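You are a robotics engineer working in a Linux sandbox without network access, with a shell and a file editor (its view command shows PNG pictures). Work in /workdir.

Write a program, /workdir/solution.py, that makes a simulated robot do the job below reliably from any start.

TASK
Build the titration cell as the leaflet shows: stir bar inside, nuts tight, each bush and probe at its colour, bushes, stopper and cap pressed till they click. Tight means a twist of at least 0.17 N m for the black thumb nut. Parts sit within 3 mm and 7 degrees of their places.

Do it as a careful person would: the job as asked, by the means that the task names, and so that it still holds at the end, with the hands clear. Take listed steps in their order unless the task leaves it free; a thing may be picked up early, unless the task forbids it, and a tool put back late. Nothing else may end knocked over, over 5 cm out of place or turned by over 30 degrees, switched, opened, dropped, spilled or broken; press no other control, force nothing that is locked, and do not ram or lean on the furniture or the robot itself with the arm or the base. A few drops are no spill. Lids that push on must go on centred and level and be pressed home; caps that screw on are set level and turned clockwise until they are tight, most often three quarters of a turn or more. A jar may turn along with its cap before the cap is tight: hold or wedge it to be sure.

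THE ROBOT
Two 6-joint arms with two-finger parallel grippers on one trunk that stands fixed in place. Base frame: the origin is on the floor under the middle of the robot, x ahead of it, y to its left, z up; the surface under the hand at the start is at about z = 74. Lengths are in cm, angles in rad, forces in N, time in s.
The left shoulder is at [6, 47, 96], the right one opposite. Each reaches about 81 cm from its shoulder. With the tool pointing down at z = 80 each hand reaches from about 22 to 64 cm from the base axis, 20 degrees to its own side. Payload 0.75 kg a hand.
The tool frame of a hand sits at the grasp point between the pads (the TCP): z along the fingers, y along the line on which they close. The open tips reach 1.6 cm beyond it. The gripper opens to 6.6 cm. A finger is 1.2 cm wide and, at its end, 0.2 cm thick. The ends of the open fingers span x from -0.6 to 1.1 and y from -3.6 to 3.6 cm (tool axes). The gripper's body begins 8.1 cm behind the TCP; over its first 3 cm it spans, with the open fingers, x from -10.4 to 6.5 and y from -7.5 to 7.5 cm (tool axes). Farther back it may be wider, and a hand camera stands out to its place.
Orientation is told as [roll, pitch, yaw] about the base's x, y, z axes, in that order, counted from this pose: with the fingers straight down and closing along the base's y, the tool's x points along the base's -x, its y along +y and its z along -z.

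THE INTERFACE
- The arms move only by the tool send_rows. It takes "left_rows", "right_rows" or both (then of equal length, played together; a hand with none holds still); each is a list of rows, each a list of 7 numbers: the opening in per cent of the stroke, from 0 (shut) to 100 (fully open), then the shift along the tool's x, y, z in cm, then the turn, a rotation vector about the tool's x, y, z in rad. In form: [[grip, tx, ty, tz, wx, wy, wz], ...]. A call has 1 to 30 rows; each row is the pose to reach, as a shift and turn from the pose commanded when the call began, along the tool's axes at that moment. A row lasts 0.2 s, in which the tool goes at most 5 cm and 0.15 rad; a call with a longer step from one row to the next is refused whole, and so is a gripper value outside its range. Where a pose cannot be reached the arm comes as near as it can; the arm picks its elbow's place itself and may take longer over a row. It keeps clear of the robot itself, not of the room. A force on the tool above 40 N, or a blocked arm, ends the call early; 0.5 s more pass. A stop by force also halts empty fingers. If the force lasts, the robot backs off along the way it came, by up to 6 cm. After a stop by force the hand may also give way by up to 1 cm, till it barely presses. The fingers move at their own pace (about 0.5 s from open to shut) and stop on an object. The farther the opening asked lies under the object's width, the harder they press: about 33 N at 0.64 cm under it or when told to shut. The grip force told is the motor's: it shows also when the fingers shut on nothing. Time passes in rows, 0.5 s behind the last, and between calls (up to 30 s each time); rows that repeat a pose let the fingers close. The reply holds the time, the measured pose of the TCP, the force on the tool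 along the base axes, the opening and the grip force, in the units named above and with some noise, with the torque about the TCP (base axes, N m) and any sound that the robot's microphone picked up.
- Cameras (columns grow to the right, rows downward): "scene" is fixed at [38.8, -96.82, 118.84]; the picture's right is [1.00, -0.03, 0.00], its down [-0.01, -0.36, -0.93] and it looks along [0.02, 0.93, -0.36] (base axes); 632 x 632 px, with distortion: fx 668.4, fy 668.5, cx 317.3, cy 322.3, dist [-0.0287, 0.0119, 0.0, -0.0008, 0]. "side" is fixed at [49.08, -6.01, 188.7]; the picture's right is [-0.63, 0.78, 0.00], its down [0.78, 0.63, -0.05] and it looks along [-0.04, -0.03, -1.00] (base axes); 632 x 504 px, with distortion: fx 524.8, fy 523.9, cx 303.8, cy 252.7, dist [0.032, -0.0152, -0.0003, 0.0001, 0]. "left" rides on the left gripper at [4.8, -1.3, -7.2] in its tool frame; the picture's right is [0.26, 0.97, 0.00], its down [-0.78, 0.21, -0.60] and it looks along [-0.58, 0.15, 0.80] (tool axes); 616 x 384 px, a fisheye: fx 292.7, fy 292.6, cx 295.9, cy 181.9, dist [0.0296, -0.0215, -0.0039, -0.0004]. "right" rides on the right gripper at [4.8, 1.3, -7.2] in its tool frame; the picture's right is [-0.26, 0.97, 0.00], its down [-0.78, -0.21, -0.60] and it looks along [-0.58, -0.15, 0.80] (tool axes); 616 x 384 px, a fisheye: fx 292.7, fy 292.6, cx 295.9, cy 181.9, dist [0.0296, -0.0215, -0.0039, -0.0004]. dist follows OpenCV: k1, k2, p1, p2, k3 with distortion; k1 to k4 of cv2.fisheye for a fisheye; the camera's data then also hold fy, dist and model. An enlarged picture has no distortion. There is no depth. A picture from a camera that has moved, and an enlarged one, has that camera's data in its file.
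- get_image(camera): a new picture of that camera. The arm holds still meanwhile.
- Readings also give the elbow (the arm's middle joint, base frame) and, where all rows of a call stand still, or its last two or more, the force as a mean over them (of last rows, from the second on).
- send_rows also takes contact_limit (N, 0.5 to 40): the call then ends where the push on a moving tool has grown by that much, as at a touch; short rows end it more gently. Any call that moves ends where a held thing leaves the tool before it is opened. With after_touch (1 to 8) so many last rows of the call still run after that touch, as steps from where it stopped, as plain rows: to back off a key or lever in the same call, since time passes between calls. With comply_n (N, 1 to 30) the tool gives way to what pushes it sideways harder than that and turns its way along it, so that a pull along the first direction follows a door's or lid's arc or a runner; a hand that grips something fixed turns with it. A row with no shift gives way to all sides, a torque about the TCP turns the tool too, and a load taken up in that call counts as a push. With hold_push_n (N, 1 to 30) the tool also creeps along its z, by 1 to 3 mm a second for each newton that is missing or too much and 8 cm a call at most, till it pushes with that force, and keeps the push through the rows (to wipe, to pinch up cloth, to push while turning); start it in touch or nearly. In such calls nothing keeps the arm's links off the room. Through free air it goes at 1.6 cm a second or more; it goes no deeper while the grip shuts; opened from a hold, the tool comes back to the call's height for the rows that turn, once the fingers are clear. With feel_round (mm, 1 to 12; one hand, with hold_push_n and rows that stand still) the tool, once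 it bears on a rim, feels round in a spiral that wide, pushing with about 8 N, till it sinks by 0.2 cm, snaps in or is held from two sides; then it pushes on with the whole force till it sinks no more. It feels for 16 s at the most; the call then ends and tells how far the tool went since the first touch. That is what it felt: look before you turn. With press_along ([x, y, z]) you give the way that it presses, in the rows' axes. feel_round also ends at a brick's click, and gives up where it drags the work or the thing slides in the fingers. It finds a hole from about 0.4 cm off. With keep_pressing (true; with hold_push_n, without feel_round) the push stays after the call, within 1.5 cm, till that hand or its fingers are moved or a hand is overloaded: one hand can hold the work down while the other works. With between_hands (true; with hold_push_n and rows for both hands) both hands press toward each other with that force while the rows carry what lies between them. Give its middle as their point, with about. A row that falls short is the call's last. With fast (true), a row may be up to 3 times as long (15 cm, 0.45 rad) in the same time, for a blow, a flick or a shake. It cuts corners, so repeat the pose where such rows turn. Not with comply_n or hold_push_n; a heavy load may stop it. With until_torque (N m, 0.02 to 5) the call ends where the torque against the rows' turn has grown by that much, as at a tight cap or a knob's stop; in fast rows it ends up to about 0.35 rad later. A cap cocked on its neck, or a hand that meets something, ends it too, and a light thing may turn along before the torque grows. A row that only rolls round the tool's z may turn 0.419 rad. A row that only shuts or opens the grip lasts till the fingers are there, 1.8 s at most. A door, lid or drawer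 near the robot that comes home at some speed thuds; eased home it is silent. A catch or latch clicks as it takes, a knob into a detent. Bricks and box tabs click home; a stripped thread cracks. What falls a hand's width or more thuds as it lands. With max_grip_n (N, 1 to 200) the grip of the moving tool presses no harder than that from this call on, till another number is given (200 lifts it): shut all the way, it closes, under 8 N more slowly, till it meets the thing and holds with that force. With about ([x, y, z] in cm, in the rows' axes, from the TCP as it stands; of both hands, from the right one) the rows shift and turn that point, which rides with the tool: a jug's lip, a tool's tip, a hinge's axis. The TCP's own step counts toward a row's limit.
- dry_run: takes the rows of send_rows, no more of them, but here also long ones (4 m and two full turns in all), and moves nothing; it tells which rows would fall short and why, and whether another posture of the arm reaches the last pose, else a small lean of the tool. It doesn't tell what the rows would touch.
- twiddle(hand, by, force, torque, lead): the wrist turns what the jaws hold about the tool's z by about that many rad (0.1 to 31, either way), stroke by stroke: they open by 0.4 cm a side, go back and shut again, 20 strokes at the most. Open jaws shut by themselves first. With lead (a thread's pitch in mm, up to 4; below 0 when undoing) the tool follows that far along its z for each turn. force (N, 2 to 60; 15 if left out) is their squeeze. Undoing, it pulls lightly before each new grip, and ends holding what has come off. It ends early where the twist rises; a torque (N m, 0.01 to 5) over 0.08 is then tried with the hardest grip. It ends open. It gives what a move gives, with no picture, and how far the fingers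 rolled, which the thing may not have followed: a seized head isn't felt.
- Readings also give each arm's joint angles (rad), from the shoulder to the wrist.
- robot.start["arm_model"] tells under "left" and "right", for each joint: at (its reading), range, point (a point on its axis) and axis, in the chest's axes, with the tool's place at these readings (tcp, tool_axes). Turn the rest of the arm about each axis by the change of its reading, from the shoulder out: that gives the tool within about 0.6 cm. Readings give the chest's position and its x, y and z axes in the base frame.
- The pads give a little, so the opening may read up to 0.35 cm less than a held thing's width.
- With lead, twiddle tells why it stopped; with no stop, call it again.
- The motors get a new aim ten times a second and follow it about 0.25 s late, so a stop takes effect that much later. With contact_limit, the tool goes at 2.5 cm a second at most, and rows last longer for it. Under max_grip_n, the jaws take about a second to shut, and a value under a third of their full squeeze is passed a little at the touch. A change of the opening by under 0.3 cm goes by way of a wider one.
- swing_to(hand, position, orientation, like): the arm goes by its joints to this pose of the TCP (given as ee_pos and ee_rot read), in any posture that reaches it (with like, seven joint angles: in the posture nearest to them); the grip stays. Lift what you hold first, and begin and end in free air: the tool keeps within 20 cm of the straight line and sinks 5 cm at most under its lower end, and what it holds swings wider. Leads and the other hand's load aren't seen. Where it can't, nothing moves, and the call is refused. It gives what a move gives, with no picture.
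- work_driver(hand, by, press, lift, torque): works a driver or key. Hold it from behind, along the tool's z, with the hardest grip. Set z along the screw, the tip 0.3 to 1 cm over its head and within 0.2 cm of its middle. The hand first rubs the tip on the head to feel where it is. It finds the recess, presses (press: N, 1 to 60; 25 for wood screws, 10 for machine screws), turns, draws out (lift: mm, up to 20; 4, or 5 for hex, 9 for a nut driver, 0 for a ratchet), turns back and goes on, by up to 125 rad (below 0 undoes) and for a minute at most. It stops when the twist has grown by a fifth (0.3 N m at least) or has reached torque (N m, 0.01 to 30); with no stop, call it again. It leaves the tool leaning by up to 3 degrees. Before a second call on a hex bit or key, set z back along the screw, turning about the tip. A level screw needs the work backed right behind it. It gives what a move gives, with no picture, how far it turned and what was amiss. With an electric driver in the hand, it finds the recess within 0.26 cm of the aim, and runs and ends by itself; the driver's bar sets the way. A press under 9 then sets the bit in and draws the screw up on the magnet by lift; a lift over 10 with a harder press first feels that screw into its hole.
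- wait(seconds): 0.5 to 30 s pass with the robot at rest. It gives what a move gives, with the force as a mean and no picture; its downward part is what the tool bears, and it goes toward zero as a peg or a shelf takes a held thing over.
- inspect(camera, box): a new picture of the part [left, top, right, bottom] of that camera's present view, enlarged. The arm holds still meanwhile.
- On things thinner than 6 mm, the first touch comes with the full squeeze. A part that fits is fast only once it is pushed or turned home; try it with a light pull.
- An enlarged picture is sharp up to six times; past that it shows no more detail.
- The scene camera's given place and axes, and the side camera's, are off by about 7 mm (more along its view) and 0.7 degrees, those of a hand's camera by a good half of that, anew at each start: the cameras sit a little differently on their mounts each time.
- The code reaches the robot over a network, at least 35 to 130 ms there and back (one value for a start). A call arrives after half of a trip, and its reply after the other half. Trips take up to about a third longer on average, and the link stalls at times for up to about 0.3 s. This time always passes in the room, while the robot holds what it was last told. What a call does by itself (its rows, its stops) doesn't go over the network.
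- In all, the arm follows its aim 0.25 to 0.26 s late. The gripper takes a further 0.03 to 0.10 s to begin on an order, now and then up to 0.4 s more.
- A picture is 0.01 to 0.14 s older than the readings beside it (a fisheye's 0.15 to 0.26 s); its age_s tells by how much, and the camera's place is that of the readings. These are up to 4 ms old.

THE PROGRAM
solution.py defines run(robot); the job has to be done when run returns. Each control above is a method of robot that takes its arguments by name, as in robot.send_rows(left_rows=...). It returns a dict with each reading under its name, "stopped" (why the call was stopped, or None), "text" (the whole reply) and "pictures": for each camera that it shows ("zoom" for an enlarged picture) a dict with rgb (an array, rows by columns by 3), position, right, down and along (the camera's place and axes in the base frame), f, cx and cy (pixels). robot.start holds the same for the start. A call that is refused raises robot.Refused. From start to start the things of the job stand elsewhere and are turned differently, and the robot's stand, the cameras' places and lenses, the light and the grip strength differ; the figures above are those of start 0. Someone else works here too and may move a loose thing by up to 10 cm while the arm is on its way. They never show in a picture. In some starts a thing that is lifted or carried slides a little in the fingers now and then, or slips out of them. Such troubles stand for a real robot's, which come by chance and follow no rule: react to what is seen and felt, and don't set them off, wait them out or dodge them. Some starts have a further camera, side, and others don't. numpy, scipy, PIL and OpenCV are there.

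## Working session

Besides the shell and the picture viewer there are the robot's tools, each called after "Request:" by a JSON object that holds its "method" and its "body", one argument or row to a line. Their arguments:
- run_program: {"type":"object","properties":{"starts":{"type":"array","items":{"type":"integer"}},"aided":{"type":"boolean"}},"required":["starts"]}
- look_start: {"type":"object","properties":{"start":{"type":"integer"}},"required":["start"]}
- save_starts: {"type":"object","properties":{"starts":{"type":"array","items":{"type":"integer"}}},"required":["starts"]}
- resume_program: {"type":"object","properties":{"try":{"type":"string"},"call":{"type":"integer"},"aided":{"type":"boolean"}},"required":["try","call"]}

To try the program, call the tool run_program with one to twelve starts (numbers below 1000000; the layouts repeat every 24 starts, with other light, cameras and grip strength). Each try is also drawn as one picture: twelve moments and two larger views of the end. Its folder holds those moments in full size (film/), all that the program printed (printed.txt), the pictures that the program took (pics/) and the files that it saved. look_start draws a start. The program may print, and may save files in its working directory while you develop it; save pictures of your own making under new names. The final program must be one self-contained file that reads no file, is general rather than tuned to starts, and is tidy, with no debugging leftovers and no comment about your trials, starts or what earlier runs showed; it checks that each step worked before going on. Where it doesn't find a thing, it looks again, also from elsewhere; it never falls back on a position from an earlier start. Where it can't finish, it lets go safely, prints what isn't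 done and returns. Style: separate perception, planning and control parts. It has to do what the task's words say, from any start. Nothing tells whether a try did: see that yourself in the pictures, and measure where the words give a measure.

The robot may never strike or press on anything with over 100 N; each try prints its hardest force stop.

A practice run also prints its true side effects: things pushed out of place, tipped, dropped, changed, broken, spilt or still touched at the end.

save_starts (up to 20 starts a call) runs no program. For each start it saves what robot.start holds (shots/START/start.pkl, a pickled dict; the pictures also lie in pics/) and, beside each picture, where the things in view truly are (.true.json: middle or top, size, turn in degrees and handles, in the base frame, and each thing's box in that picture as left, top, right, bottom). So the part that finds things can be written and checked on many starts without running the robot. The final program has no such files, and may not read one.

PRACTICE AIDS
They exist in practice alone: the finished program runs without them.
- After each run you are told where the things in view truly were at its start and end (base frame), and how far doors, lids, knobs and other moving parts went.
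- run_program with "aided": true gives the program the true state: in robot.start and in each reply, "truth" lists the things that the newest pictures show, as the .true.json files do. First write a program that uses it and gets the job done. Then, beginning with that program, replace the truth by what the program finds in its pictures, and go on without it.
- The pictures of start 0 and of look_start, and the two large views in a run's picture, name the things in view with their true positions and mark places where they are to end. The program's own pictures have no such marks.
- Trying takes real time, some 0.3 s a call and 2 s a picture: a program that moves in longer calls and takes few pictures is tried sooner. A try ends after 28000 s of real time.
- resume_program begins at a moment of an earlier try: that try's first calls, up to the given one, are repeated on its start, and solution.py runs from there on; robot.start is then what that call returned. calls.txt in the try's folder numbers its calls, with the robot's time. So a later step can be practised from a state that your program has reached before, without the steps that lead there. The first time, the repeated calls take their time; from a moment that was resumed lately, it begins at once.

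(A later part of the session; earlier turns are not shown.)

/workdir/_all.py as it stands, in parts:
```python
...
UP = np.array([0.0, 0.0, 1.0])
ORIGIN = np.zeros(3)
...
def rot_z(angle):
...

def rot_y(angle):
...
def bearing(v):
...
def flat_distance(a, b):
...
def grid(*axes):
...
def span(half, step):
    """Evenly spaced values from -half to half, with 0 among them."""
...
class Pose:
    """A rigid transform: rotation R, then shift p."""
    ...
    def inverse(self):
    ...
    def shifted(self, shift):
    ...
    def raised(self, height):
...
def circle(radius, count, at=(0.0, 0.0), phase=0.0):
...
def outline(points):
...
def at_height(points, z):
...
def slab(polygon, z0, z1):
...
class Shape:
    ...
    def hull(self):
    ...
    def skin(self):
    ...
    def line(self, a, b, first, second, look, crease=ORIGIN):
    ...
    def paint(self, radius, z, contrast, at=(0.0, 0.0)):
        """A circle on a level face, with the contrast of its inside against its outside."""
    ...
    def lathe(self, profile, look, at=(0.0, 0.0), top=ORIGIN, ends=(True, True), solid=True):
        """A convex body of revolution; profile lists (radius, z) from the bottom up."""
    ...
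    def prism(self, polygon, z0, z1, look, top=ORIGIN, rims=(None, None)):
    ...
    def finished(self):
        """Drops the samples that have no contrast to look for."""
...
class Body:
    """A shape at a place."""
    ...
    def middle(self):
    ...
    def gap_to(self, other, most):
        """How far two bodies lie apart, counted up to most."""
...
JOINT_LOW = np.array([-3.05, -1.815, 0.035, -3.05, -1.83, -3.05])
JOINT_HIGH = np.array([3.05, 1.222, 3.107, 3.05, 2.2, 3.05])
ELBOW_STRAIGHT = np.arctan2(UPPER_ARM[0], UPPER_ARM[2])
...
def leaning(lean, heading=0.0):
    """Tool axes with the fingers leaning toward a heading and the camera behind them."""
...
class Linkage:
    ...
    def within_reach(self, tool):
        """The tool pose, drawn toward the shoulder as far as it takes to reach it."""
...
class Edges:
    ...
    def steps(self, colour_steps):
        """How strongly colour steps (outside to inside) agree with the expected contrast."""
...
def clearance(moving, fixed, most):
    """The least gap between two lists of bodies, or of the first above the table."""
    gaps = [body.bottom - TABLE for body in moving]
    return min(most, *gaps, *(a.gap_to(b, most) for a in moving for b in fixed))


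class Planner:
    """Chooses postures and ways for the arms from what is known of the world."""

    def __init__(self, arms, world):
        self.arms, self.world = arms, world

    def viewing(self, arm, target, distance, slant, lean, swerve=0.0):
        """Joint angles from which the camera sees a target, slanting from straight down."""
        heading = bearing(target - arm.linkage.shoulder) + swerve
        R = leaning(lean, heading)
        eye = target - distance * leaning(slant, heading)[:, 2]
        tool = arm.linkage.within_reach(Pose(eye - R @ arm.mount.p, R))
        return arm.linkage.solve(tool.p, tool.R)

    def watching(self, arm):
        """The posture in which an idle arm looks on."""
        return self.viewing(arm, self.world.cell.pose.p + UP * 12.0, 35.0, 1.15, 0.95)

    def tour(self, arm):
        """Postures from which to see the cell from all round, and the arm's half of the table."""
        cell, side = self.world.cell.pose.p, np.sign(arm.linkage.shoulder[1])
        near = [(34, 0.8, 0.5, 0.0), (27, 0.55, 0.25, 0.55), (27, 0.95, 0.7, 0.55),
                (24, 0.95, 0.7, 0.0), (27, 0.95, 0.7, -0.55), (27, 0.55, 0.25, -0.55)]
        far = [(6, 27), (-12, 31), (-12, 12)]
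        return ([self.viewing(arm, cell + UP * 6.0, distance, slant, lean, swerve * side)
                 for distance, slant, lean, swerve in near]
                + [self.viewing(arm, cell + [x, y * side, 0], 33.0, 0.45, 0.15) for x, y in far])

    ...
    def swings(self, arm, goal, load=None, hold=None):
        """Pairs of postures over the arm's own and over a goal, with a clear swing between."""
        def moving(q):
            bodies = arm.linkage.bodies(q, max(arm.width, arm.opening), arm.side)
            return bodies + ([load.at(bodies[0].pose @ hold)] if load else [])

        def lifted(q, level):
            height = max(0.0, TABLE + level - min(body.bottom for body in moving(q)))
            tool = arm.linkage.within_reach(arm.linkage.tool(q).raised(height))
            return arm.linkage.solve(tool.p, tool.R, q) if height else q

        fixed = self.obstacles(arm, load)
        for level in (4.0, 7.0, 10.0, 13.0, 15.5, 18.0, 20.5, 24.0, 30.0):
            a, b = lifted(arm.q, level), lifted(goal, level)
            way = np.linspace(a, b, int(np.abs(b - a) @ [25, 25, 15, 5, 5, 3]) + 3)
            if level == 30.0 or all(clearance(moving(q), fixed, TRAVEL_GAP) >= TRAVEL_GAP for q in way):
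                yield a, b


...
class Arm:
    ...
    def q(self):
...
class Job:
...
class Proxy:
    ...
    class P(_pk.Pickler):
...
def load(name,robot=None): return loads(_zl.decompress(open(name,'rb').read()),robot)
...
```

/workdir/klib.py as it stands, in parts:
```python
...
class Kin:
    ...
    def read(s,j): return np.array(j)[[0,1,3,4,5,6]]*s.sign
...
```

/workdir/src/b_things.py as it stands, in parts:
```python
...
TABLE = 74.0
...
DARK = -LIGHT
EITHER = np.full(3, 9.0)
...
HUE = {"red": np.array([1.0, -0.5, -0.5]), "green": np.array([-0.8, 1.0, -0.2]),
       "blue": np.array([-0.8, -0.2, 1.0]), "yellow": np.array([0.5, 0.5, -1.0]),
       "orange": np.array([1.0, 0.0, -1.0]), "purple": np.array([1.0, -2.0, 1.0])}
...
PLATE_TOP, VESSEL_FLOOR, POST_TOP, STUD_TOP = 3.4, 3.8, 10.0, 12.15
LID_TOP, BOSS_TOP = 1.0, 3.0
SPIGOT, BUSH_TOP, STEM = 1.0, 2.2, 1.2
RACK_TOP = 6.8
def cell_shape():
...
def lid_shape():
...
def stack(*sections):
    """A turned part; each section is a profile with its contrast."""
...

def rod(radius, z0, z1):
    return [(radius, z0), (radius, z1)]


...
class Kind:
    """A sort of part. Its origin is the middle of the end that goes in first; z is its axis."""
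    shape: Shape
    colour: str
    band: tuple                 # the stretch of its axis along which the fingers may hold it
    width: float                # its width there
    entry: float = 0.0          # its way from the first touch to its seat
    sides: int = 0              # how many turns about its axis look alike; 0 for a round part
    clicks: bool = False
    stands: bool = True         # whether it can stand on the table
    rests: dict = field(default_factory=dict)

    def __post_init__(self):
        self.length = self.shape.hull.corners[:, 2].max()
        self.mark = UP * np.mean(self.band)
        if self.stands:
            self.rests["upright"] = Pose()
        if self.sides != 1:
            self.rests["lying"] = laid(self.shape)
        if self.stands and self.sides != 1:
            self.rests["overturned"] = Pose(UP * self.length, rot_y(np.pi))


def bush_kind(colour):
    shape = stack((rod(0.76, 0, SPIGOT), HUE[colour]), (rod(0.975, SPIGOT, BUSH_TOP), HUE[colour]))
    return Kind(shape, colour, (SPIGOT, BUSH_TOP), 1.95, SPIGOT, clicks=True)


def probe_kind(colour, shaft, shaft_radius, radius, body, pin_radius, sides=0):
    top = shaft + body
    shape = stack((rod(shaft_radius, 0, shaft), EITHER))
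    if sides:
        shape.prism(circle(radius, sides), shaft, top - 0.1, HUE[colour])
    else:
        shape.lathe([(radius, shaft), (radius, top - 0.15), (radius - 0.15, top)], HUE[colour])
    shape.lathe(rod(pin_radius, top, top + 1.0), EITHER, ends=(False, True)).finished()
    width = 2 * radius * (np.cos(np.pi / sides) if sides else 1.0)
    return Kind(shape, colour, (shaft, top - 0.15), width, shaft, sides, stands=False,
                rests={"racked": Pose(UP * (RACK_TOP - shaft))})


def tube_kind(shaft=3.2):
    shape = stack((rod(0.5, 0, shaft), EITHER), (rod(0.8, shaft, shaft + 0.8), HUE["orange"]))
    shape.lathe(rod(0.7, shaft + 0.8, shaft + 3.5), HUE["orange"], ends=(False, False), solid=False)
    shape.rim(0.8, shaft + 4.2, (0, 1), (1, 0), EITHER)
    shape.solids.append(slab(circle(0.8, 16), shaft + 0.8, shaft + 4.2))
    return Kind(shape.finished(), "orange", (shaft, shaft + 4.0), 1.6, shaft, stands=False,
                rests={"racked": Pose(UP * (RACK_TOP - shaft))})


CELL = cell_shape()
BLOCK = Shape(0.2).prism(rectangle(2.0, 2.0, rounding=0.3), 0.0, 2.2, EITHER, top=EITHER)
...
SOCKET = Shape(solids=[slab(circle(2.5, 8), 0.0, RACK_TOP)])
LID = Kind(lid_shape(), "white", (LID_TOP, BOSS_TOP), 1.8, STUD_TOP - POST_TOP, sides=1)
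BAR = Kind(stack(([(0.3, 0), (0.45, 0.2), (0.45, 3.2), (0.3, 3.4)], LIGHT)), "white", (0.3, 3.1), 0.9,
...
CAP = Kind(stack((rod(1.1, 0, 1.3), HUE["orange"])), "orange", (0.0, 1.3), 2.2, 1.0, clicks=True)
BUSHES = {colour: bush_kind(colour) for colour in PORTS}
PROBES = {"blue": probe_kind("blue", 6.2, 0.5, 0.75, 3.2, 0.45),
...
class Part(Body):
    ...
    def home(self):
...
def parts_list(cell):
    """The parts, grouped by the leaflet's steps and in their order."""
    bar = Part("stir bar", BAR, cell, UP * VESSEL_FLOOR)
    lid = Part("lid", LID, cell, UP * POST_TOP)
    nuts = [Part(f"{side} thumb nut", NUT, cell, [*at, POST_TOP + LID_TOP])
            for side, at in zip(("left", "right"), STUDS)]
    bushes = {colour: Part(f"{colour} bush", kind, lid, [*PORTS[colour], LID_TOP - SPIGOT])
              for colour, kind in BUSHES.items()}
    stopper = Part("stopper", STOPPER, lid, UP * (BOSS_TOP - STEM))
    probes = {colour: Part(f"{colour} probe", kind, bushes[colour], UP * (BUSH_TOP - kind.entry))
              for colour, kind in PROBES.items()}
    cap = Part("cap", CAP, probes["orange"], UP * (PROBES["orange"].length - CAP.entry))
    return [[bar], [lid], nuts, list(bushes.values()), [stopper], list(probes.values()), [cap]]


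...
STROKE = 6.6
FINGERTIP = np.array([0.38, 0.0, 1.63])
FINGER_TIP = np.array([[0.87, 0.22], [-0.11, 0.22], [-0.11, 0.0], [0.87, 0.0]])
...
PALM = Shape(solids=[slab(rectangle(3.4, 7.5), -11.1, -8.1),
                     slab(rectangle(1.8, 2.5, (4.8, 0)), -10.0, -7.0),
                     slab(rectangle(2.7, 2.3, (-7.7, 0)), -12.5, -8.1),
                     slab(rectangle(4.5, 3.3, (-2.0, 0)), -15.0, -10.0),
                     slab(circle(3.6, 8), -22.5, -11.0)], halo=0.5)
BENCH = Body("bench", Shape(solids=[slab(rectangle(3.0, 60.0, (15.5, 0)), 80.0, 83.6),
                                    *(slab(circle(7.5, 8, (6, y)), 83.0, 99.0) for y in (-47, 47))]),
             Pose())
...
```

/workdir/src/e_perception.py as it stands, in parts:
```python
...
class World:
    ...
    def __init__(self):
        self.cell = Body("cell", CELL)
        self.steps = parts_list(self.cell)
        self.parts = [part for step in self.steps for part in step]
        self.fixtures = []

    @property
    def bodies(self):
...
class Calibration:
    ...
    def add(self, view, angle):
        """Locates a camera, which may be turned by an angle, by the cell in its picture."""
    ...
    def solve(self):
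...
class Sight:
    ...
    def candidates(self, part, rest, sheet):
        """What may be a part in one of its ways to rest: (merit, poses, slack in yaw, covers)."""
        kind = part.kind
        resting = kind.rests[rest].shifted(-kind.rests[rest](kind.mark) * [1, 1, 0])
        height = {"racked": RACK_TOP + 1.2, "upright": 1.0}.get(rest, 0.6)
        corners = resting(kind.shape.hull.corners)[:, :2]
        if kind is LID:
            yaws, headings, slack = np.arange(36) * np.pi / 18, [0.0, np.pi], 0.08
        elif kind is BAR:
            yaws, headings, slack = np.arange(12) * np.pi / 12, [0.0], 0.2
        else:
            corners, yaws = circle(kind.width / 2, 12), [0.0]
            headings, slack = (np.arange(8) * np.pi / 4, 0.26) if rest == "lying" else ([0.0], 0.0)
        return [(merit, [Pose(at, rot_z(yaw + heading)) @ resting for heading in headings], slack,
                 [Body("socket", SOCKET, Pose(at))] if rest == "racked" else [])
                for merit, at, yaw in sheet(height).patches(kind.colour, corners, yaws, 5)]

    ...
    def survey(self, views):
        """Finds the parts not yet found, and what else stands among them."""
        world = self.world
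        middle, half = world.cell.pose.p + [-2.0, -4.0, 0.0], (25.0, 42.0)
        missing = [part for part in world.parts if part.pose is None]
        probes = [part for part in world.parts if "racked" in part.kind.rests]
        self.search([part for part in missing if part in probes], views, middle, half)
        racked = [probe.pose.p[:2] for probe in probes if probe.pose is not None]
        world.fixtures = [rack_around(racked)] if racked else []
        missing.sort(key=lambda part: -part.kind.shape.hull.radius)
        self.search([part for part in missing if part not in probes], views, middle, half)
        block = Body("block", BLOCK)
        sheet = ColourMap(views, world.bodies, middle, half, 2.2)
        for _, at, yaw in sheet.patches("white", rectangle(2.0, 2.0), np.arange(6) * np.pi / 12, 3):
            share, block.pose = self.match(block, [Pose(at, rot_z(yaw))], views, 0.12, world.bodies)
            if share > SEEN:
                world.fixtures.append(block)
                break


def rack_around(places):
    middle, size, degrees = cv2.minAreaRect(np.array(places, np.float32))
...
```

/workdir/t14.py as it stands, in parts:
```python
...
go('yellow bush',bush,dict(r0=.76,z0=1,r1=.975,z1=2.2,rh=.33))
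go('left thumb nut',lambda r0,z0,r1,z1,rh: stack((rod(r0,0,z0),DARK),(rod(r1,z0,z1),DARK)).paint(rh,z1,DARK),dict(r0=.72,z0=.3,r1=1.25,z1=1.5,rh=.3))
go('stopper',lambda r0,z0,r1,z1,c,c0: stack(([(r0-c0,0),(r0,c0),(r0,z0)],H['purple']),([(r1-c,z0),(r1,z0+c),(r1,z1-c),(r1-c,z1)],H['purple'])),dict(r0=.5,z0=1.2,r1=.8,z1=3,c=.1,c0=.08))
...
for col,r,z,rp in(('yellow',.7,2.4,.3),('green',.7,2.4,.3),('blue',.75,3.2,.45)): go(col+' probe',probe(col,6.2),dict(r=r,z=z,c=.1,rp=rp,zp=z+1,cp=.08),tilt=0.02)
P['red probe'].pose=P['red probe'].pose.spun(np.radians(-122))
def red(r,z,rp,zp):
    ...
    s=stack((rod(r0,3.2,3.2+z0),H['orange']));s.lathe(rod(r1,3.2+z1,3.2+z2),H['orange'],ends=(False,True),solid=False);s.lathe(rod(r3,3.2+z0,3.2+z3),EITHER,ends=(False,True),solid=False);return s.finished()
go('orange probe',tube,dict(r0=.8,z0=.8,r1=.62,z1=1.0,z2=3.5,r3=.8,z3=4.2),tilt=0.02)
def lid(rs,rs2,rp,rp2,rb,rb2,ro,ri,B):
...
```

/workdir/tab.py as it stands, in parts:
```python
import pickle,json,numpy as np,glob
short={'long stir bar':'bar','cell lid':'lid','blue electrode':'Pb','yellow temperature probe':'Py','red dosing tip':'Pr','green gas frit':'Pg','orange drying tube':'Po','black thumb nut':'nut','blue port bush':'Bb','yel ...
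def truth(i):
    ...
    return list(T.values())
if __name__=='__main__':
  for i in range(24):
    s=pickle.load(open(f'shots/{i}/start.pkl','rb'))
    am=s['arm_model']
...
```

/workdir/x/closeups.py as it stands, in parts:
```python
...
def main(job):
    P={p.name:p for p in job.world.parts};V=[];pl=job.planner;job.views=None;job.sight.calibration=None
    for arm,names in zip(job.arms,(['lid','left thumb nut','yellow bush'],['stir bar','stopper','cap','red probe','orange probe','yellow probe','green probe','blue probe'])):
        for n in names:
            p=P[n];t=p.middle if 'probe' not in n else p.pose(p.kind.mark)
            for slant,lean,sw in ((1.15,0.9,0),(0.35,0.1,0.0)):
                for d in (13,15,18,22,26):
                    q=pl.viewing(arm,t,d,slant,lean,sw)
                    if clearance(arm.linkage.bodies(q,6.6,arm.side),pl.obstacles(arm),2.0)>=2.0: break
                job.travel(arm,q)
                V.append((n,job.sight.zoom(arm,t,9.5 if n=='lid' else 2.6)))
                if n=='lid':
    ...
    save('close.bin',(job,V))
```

View /workdir/v/a.png

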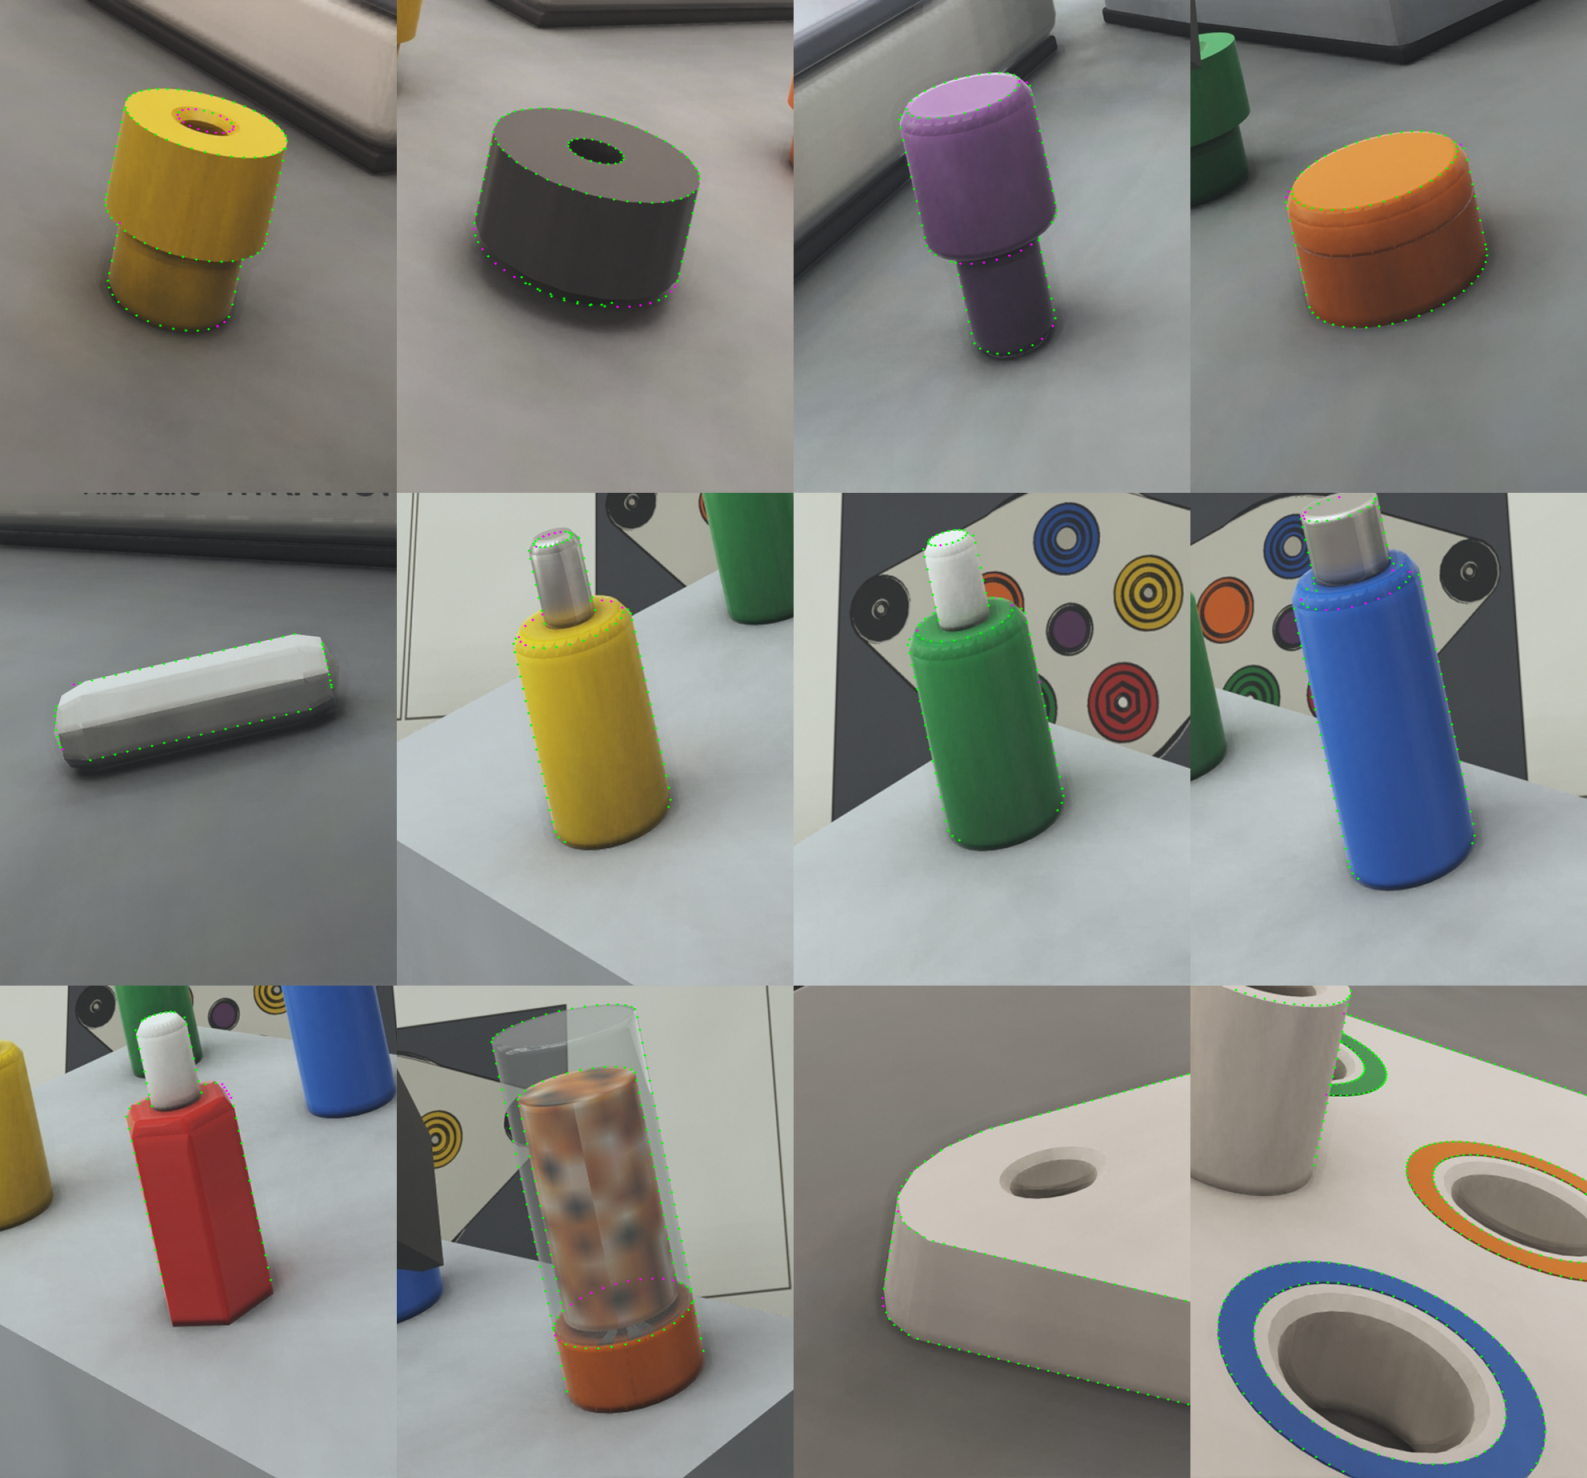

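```bash
cd /workdir; export OMP_NUM_THREADS=1; python3 - <<'E'
s=open('src/b_things.py').read()
def rep(a,b):
    global s
    assert a in s,a
    s=s.replace(a,b)
a=s.index('def bush_kind');b=s.index('CELL = cell_shape()')
s=s[:a]+'''def bush_kind(colour):
    shape = stack((rod(0.77, 0, SPIGOT), HUE[colour]), (rod(0.99, SPIGOT, BUSH_TOP), HUE[colour]))
    return Kind(shape, colour, (SPIGOT + 0.2, BUSH_TOP), 1.98, SPIGOT, clicks=True)


def probe_kind(colour, shaft, shaft_radius, radius, body, pin_radius, sides=0):
    top = shaft + body
    shape = stack((rod(shaft_radius, 0, shaft), EITHER))
    if sides:
        shape.prism(circle(radius, sides), shaft, top - 0.1, HUE[colour])
    else:
        shape.lathe(rod(radius, shaft, top, 0.1), HUE[colour])
    shape.lathe(rod(pin_radius, top, top + 1.0, 0.07), EITHER, ends=(False, True)).finished()
    return Kind(shape, colour, (shaft + 0.3, top - 0.1), 2 * radius, shaft, sides, stands=False,
                rests={"racked": Pose(UP * (RACK_TOP - shaft))})


def tube_kind(shaft=3.2):
    shape = stack((rod(0.5, 0, shaft), EITHER), (rod(0.8, shaft, shaft + 0.8), HUE["orange"]))
    shape.lathe(rod(0.66, shaft + 1.0, shaft + 3.5), HUE["orange"], ends=(False, True), solid=False)
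    shape.lathe(rod(0.8, shaft + 3.5, shaft + 4.2), EITHER, ends=(False, True), solid=False)
    shape.glass.append(slab(circle(0.8, 16), shaft + 0.8, shaft + 4.2))
    return Kind(shape.finished(), "orange", (shaft + 0.3, shaft + 4.0), 1.6, shaft, stands=False,
                rests={"racked": Pose(UP * (RACK_TOP - shaft))})


'''+s[b:]
a=s.index('LID = Kind(');b=s.index('BUSHES = ')
s=s[:a]+'''LID = Kind(lid_shape(), "white", (LID_TOP + 0.3, BOSS_TOP), 1.8, STUD_TOP - POST_TOP, sides=1)
BAR = Kind(stack(([(0.28, 0), (0.45, 0.22), (0.45, 3.18), (0.28, 3.4)], EITHER)), "white", (0.3, 3.1),
           0.9, stands=False)
NUT = Kind(stack((rod(0.72, 0, 0.3), DARK), (rod(1.25, 0.3, 1.5), DARK)).paint(0.34, 1.5, DARK),
           "black", (0.4, 1.5), 2.5, STUD_TOP - POST_TOP - LID_TOP)
STOPPER = Kind(stack((rod(0.51, 0, STEM), HUE["purple"]), (rod(0.8, STEM, 3.0, 0.11), HUE["purple"])),
               "purple", (STEM + 0.3, 2.9), 1.6, STEM, clicks=True)
CAP = Kind(stack((rod(1.1, 0, 1.3, 0.09), HUE["orange"])), "orange", (0.3, 1.3), 2.2, 1.0, clicks=True)
'''+s[b:]
rep('''def rod(radius, z0, z1):
    return [(radius, z0), (radius, z1)]
''','''def rod(radius, z0, z1, chamfer=0.0):
    return [(radius, z0), (radius, z1 - chamfer)] + [(radius - chamfer, z1)] * (chamfer > 0)
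''')
rep("circle(radius, sides), shaft, top - 0.1","circle(radius, sides), shaft, top - 0.1")
rep('''    band: tuple                 # the stretch of its axis along which the fingers may hold it''','''    band: tuple                 # the stretch of its axis within which the fingertips hold it''')
rep('''        if self.stands:
            self.rests["upright"] = Pose()''','''        if self.stands:
            self.rests["upright"] = Pose()''')
open('src/b_things.py','w').write(s)
s=open('src/e_perception.py').read()
rep('''            headings, slack = (np.arange(8) * np.pi / 4, 0.26) if rest == "lying" else ([0.0], 0.0)
''','''            headings, slack = [0.0], 0.35 * (kind.sides > 0)
            if rest == "lying":
                headings, slack = np.arange(8) * np.pi / 4, 0.26
''')
rep('''        self.fixtures = []
''','''        self.fixtures = []
        self.ground = None      # a solid over that part of the table which is known to be there
''')
rep('''                world.fixtures.append(block)
                break
''','''                world.fixtures.append(block)
                break
        corners = np.vstack([body.pose(body.shape.hull.corners) for body in world.bodies])
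        world.ground = slab(outline(corners[:, :2]), 0.0, 2 * TABLE)
''')
open('src/e_perception.py','w').write(s)
E
cat > src/f_planning.py <<'E'
# ======================================================================================
# Planning: where to look from, how to hold a part and which way to carry it
# ======================================================================================

TRAVEL_GAP = 2.5
HOVER = 3.5                 # how far over a part on the table the hand waits
PICK_PLAY, RELEASE_PLAY = 1.8, 0.8      # how much wider than a part the fingers open
LEG_COST = 4.0
PAD = np.array([FINGERTIP[0], 0.0, 0.75])
SPINS = rot_z(np.arange(24) * np.pi / 12)


def clearance(moving, fixed, most):
    """The least gap between two lists of bodies, or of the first above the table."""
    gaps = [body.bottom - TABLE for body in moving]
    return min(most, *gaps, *(a.gap_to(b, most) for a in moving for b in fixed))


def excess(value, limit):
    return np.maximum(value - limit, 0.0)


@lru_cache(maxsize=None)
def grasps(kind):
    """Tool poses in a part's frame; spinning them about its axis gives all the ways to hold it."""
    def tool(lean, heading, at, floor):
        R = leaning(lean, heading)
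        lowest = (at_height(FINGER_TIP, FINGERTIP[2]) @ R[2]).min()
        return Pose([*(at - R @ PAD)[:2], floor - lowest], R)

    leans, (low, high) = np.radians([0, 10, 20, 28, 35, 42, 48, 54, 62, 70]), kind.band
    found = [tool(lean, 0.0, ORIGIN, floor) for lean in leans * (kind is not BAR)
             for floor in np.arange(low, max(high - 1.2, low + 0.1), 0.7)][::1 - (kind is BAR) or 99]
    if "lying" in kind.rests:
        rest = kind.rests["lying"]
        found += [rest.inverse() @ tool(lean, heading, rest(kind.mark), 0.15)
                  for lean in leans[:7] for heading in (0.0, np.pi)]
    if "overturned" in kind.rests:
        floor = kind.length - high + 0.3
        found += [kind.rests["overturned"].inverse() @ tool(lean, 0.0, ORIGIN, floor)
                  for lean in leans[2:8]]
    return found


def strain(q):
    """How ill postures suit fine work: near a limit, stretched, or with the wrist in line."""
    bend = q[..., 2] - ELBOW_STRAIGHT
    cost = ((excess(0.75, bend) / 0.35) ** 2 + 3.0 * excess(0.35, np.abs(q[..., 4]))
            + 0.2 * q[..., 3] ** 2 + 0.1 * q[..., 5] ** 2)
    feasible = (bend > 0.3) & ((q > JOINT_LOW + 0.12) & (q < JOINT_HIGH - 0.12)).all(-1)
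    return np.where(feasible, cost, np.inf)


class Place:
    """A pose of a part, with the cost of each way to hold it there: by arm, grasp and spin.

    The part comes or goes straight up by rise. Costs grow as ways are checked for room.
    """

    def __init__(self, planner, part, pose, rise, play, extra=0.0):
        self.planner, self.part, self.pose, self.rise, self.play = planner, part, pose, rise, play
        ways = grasps(part.kind)
        self.R = pose.R @ SPINS @ np.array([way.R for way in ways])[:, None]
        self.p = pose(np.einsum("sij,gj->gsi", SPINS, [way.p for way in ways]))
        self.cost = np.full((len(planner.arms), *self.p.shape[:2]), np.inf)
        self.checked = set()
        level = (np.abs(self.R[..., 2, 1]) < 0.1) & (self.R[..., 2, 2] < -0.25)
        p, R = self.p[level], self.R[level]
        hand = planner.hand_cost(p, R) + extra
        for cost, arm in zip(self.cost, planner.arms):
            low = arm.linkage.solve(p, R)
            cost[level] = hand + (strain(low) + strain(arm.linkage.solve(p + UP * rise, R, low))) / 2

    def tool(self, way):
        return Pose(self.p[way[1:]], self.R[way[1:]])

    def check(self, way):
        """Adds what the things nearby cost a way; True if that had been done before."""
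        if way in self.checked:
            return True
        self.checked.add(way)
        arm, part = self.planner.arms[way[0]], self.part
        fixed = self.planner.obstacles(arm, part, idle=True)
        for height in (0.0, 0.35, self.rise / 2, self.rise):
            tool = self.tool(way).raised(height)
            fingers, *rest = arm.linkage.bodies(arm.linkage.solve(tool.p, tool.R),
                                                part.kind.width + self.play, arm.side)
            near, far = clearance([fingers], fixed, 0.5), clearance(rest, [*fixed, part.at(self.pose)], 2.5)
            if near < 0.05 or far < 0.6:
                self.cost[way] = np.inf
                return False
            if height == 0.35:
                self.cost[way] += 4.0 * (0.5 - near) + 0.6 * (2.5 - far) - 0.2
        return False


class Leg:
    """The cheapest way to carry a part from one place to another in one hold."""

    def __init__(self, start, end):
        self.start, self.end = start, end
        sides = start.part.kind.sides or len(SPINS)
        a, b = (place.cost.reshape(*place.cost.shape[:2], sides, -1) for place in (start, end))
        total = a.min(2) + b.min(2)
        arm, grasp, turn = map(int, np.unravel_index(total.argmin(), total.shape))
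        self.ways = [(arm, grasp, int(side[arm, grasp, :, turn].argmin()) * total.shape[2] + turn)
                     for side in (a, b)]
        self.cost, self.arm = total[arm, grasp, turn] + LEG_COST, start.planner.arms[arm]

    def check(self):
        return self.start.check(self.ways[0]) and self.end.check(self.ways[1])

    @property
    def pick(self):
        return self.start.tool(self.ways[0])

    @property
    def drop(self):
        return self.end.tool(self.ways[1])


def cheapest(routes):
    """The legs of the cheapest of some routes, each a list of places; empty if none is open."""
    heap = [(0.0, k) for k in range(len(routes))]
    while heap:
        known, k = heapq.heappop(heap)
        legs = [Leg(a, b) for a, b in zip(routes[k], routes[k][1:])]
        cost = sum(leg.cost for leg in legs)
        if cost < np.inf:
            if cost <= known + 1e-9 and all(leg.check() for leg in legs):
                return legs
            heapq.heappush(heap, (cost, k))
    return []


class Planner:
    """Chooses postures and ways for the arms from what is known of the world."""

    def __init__(self, arms, world):
        self.arms, self.world = arms, world

    def viewing(self, arm, target, distance, slant, lean, swerve=0.0):
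        """Joint angles from which the camera sees a target, slanting from straight down."""
        heading = bearing(target - arm.linkage.shoulder) + swerve
        R = leaning(lean, heading)
        eye = target - distance * leaning(slant, heading)[:, 2]
        tool = arm.linkage.within_reach(Pose(eye - R @ arm.mount.p, R))
        return arm.linkage.solve(tool.p, tool.R)

    def watching(self, arm):
        """The posture in which an idle arm looks on."""
        return self.viewing(arm, self.world.cell.pose.p + UP * 12.0, 35.0, 1.15, 0.95)

    def tour(self, arm):
        """Postures from which to see the cell from all round, and the arm's half of the table."""
        cell, side = self.world.cell.pose.p, np.sign(arm.linkage.shoulder[1])
        near = [(34, 0.8, 0.5, 0.0), (27, 0.55, 0.25, 0.55), (27, 0.95, 0.7, 0.55),
                (24, 0.95, 0.7, 0.0), (27, 0.95, 0.7, -0.55), (27, 0.55, 0.25, -0.55)]
        far = [(6, 27), (-12, 31), (-12, 12)]
        return ([self.viewing(arm, cell + UP * 6.0, distance, slant, lean, swerve * side)
                 for distance, slant, lean, swerve in near]
                + [self.viewing(arm, cell + [x, y * side, 0], 33.0, 0.35, 0.1) for x, y in far])

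    def obstacles(self, arm, load=None, idle=False):
        """What an arm must keep clear of; with idle, the other arm is taken to be looking on."""
        other = self.arms[1 - self.arms.index(arm)]
        bodies = other.linkage.bodies(self.watching(other), STROKE, other.side) if idle else other.bodies()
        return [body for body in (*self.world.bodies, *bodies, BENCH) if body is not load]

    def hand_cost(self, p, R):
        """What tool poses cost for their lean, for lying low and for nearing the leaflet."""
        corners = p[:, None] + np.einsum("nij,cj->nci", R, PALM.hull.corners)
        height = corners[..., 2] - TABLE
        limit = np.maximum(self.world.cell.pose.p[0] + 12.0, p[:, :1] + 1.0)
        behind = (corners[..., 0] - 0.3 * height - limit).max(1)
        cost = (1.5 * (np.arccos(-R[:, 2, 2]) - 0.5) ** 2 + 0.3 * excess(3.0, height.min(1))
                + excess(behind, 0.0))
        return np.where((height.min(1) > 0.6) & (behind < 3.0), cost, np.inf)

    def goals(self, part):
        """The places that count as a part's own: for the bar, any low over the vessel's floor."""
        if part.kind is not BAR:
            return [Place(self, part, part.home, part.kind.entry + 1.2, RELEASE_PLAY)]
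        goals = []
        for yaw, slope, fall in grid(np.arange(12) * np.pi / 6, (0.0, 0.5), (0.3, 1.1, 1.9, 2.7)):
            pose = Pose(part.home.p, rot_z(yaw) @ rot_y(np.pi / 2 + slope)) @ Pose(-BAR.mark)
            pose = pose.raised(part.home.p[2] + fall - part.at(pose).bottom)
            for ahead in (-1.2, 1.2):
                goals.append(Place(self, part, pose.shifted(rot_z(yaw)[:, 0] * ahead),
                                   POST_TOP - VESSEL_FLOOR, RELEASE_PLAY, 0.8 * fall + slope))
        return goals

    def relays(self, part, rests):
        """Free places on the table where a part may be set down and taken anew, by spot."""
        kind, ground = part.kind, self.world.ground
        others = np.vstack([body.pose(body.shape.skin[::4]) for body in self.world.bodies
                            if body is not part]) * [1, 1, 0] + UP * (TABLE + 0.5)
        room, spots = (1.5 if kind is LID else 3.5), []
        for at in [part.pose.p[:2], *(ground.middle[:2] + grid(span(20, 5), span(45, 5)))]:
            near = others[np.linalg.norm(others[:, :2] - at, axis=1) < kind.shape.hull.radius * 2 + room]
            poses = [Pose([*at, TABLE], rot_z(yaw + part.pose.yaw)) @ kind.rests[rest] for rest in rests
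                     for yaw in np.arange(12 if kind.sides == 1 or rest == "lying" else 1) * np.pi / 6]
            spots.append([Place(self, part, pose, HOVER, PICK_PLAY) for pose in poses
                          if ground.distance(pose(kind.shape.hull.corners)).max() < 1.0
                          and kind.shape.hull.distance(pose.inverse()(near)).min(initial=room) >= room])
        return spots

    def route(self, part, barred=()):
        """The legs by which a part gets to its own place; barred lists picks that have failed."""
        kind = part.kind
        racked = "racked" in kind.rests and part.pose.tilt < 0.5
        start = Place(self, part, part.pose, kind.entry + 0.8 if racked else HOVER, PICK_PLAY)
        for tool in barred:
            start.cost[:, (start.R * tool.R).sum((-1, -2)) > 2.85] += 2.0
        goals = self.goals(part)
        routes = [[start, goal] for goal in goals]
        legs = cheapest(routes)
        if racked or legs and legs[0].cost < 2 * LEG_COST + 2.0:
            return legs
        goals = sorted(goals, key=lambda goal: goal.cost.min())[:12]
        upright = kind.stands and part.pose.tilt < 2.0
        spots = self.relays(part, ["upright" if upright else "lying"])
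        legs = cheapest(routes + [[start, relay, goal] for spot in spots for relay in spot for goal in goals])
        if legs:
            return legs
        spots = self.relays(part, [rest for rest in kind.rests if rest in ("upright", "lying")])
        return cheapest([[start, first, second, goals[0]] for spot in spots
                         for first, second in itertools.permutations(spot, 2)])

    def swings(self, arm, goal, load=None, hold=None):
        """Pairs of postures over the arm's own and over a goal, with a clear swing between."""
        def moving(q):
            bodies = arm.linkage.bodies(q, max(arm.width, arm.opening), arm.side)
            return bodies + ([load.at(bodies[0].pose @ hold)] if load else [])

        def lifted(q, level):
            height = max(0.0, TABLE + level - min(body.bottom for body in moving(q)))
            tool = arm.linkage.within_reach(arm.linkage.tool(q).raised(height))
            return arm.linkage.solve(tool.p, tool.R, q) if height else q

        fixed = self.obstacles(arm, load)
        for level in (4.0, 7.0, 10.0, 13.0, 15.5, 18.0, 20.5, 24.0, 30.0):
            a, b = lifted(arm.q, level), lifted(goal, level)
            way = np.linspace(a, b, int(np.abs(b - a) @ [25, 25, 15, 5, 5, 3]) + 3)
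            if level == 30.0 or all(clearance(moving(q), fixed, TRAVEL_GAP) >= TRAVEL_GAP for q in way):
                yield a, b
E
python3 - <<'E'
s=open('/workdir/src/f_planning.py').read()
a=s.index('    found = [tool(lean, 0.0, ORIGIN, floor)');b=s.index('    if "lying" in kind.rests')
s=s[:a]+'''    floors = [] if kind is BAR else np.arange(low, max(high - 1.2, low + 0.1), 0.7)
    found = [tool(lean, 0.0, ORIGIN, floor) for lean in leans for floor in floors]
'''+s[b:]
open('/workdir/src/f_planning.py','w').write(s)
E
cat > t15.py <<'E'
from dev import *
import tab,time
C={**pickle.load(open('cells0.pkl','rb')),**pickle.load(open('cells1.pkl','rb'))};C[15]=np.array([48,10,74.])
NAME={'long stir bar':'stir bar','cell lid':'lid','blue electrode':'blue probe','yellow temperature probe':'yellow probe','red dosing tip':'red probe','green gas frit':'green probe','orange drying tube':'orange probe','orange drying tube cap':'cap','purple stopper':'stopper'}
class R:
    Refused=Exception
def true_job(i):
    R.start=pickle.load(open(f'shots/{i}/start.pkl','rb'));j=Job(R);w=j.world
    w.cell.pose=Pose([round((C[i][0]-3)/5)*5+3,round(C[i][1]/5)*5,74]);P={p.name:p for p in w.parts};nuts=['left thumb nut','right thumb nut']
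    for t in tab.truth(i):
        n=nuts.pop(0) if 'nut' in t['name'] else NAME.get(t['name'],t['name'].replace('port ',''));p=P[n]
        pose=Pose(R=rot_z(np.radians(t['yaw'])-(np.pi/2 if n=='lid' else 0)))@list(p.kind.rests.values())[0]
        p.pose=pose.shifted((t['centre']-p.at(pose).middle)*[1,1,0]+UP*74)
    for p in w.parts:
        if p.pose is None: p.pose=Pose(w.cell.pose.p+[-18,-8*(1+w.parts.index(p)%3),0])@list(p.kind.rests.values())[0];print('unseen',p.name)
    w.fixtures=[rack_around([p.pose.p[:2] for p in w.parts if 'probe' in p.name]),Body('block',BLOCK,Pose(w.cell.pose.p+[-15,-17,0]))]
    w.ground=slab(outline(np.vstack([b.pose(b.shape.hull.corners) for b in w.bodies])[:,:2]),0,148)
    for a in j.arms: a.reading=j.planner.watching(a)
    return j
def show(l): return f"{l.arm.side[0].upper()}{np.degrees(np.pi-l.pick.tilt):.0f}"
if __name__=='__main__':
  for i in eval(sys.argv[1]):
    j=true_job(i);out=[];t0=time.time()
    for step in j.world.steps:
        for p in sorted(step,key=lambda p:-flat_distance(p.home.p,j.arms[1].linkage.shoulder)):
            t=time.time();legs=j.planner.route(p);n=''.join(x[0] for x in p.name.split())
            out.append(n+':'+('NONE' if not legs else '+'.join(map(show,legs))+f'={sum(l.cost-LEG_COST for l in legs):.1f}')+(f'({time.time()-t:.0f}s)' if time.time()-t>2 else ''))
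            p.pose=p.home if p.kind is not BAR else Pose(p.home.p)@BAR.rests['lying']
    print(i,j.world.cell.pose.p[:2],' '.join(out),round(time.time()-t0),flush=True)
E
python3 - <<'E'
import sys;sys.path.insert(0,'/workdir')
from dev import *
for f,y in(('009_start0',-7),('009_start1',-108),('009_start2',89)): print(np.degrees(load(f'v/{f}.bin').world.steps[1][0].pose.yaw),y)
E
timeout 550 python3 t15.py '[0,1,5]' > a.log & timeout 550 python3 t15.py '[15,18,2]'; wait; cat a.log
```

```text
83.28681428572384 -7
-17.66911992435274 -108
179.09253706341966 89
15 [48. 10.] sb:L10=1.1(5s) l:L20=-0.3 ltn:L0=0.4 rtn:L20=0.2 ob:L20=-0.1 bb:L35=0.5 gb:R48=1.1 yb:L10=-0.1 rb:R35=0.0 s:L28=-0.4 op:R54=1.0 bp:R54=1.3 gp:R48=0.6 yp:R42=-0.2 rp:R35=-0.1 c:R48=1.9 8
18 [ 43. -10.] sb:R10=1.9(3s) l:L42=4.1 ltn:R35=0.2 rtn:R20=-0.3 ob:L28=0.1 bb:L48=2.2 gb:R10=0.3 yb:L42=1.0 rb:R42=0.6 s:R10=0.1 op:R20=-0.3 bp:R28=-0.3 gp:R28=-0.4 yp:R20=-0.3 rp:R20=-0.3 c:R20=0.6 7
2 [53. -5.] sb:R28=2.9 l:L42=0.0 ltn:L42=-0.1 rtn:R28=-0.4 ob:R28=-0.3 bb:L20+R28=-0.5 gb:R20=-0.1 yb:R42=-0.0 rb:R20=-0.1 s:R28=-0.3 op:R35=-0.3 bp:R35=-0.3 gp:R28=-0.4 yp:R28=-0.4 rp:R28=-0.4 c:R42=-0.1 3
0 [48.  0.] sb:L20=2.2(5s) l:L28=0.7 ltn:L35=-0.2 rtn:L42=0.2 ob:L20=-0.2 bb:L42=0.3 gb:R28=0.4 yb:L28=-0.2 rb:R28=0.2 s:L35=-0.1 op:R35=-0.1 bp:R35=-0.2 gp:R28=-0.4 yp:R28=-0.4 rp:R28=-0.3 c:R42=-0.2 7
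1 [58. -5.] sb:NONE(2s) l:L20+L48=1.1 ltn:L42=0.1 rtn:L20+R28=-0.7 ob:L48=0.8 bb:L20+R42=0.3 gb:R42=0.2 yb:R28=0.2 rb:R20=0.1 s:R35=0.1 op:R42=-0.2 bp:R42=0.1 gp:R35=-0.3 yp:R35=-0.2 rp:R28=-0.4 c:R42=-0.1 4
5 [58.  0.] sb:NONE(2s) l:L35+L42=0.1 ltn:L42=-0.2 rtn:R35=-0.3 ob:L35=0.4 bb:NONE(13s) gb:R48=0.4 yb:L48=2.6 rb:R28=-0.1 s:L42=-0.0 op:R54=0.8 bp:R54=1.0 gp:R42=0.1 yp:R42=0.2 rp:R35=-0.2 c:R48=1.0 17
```

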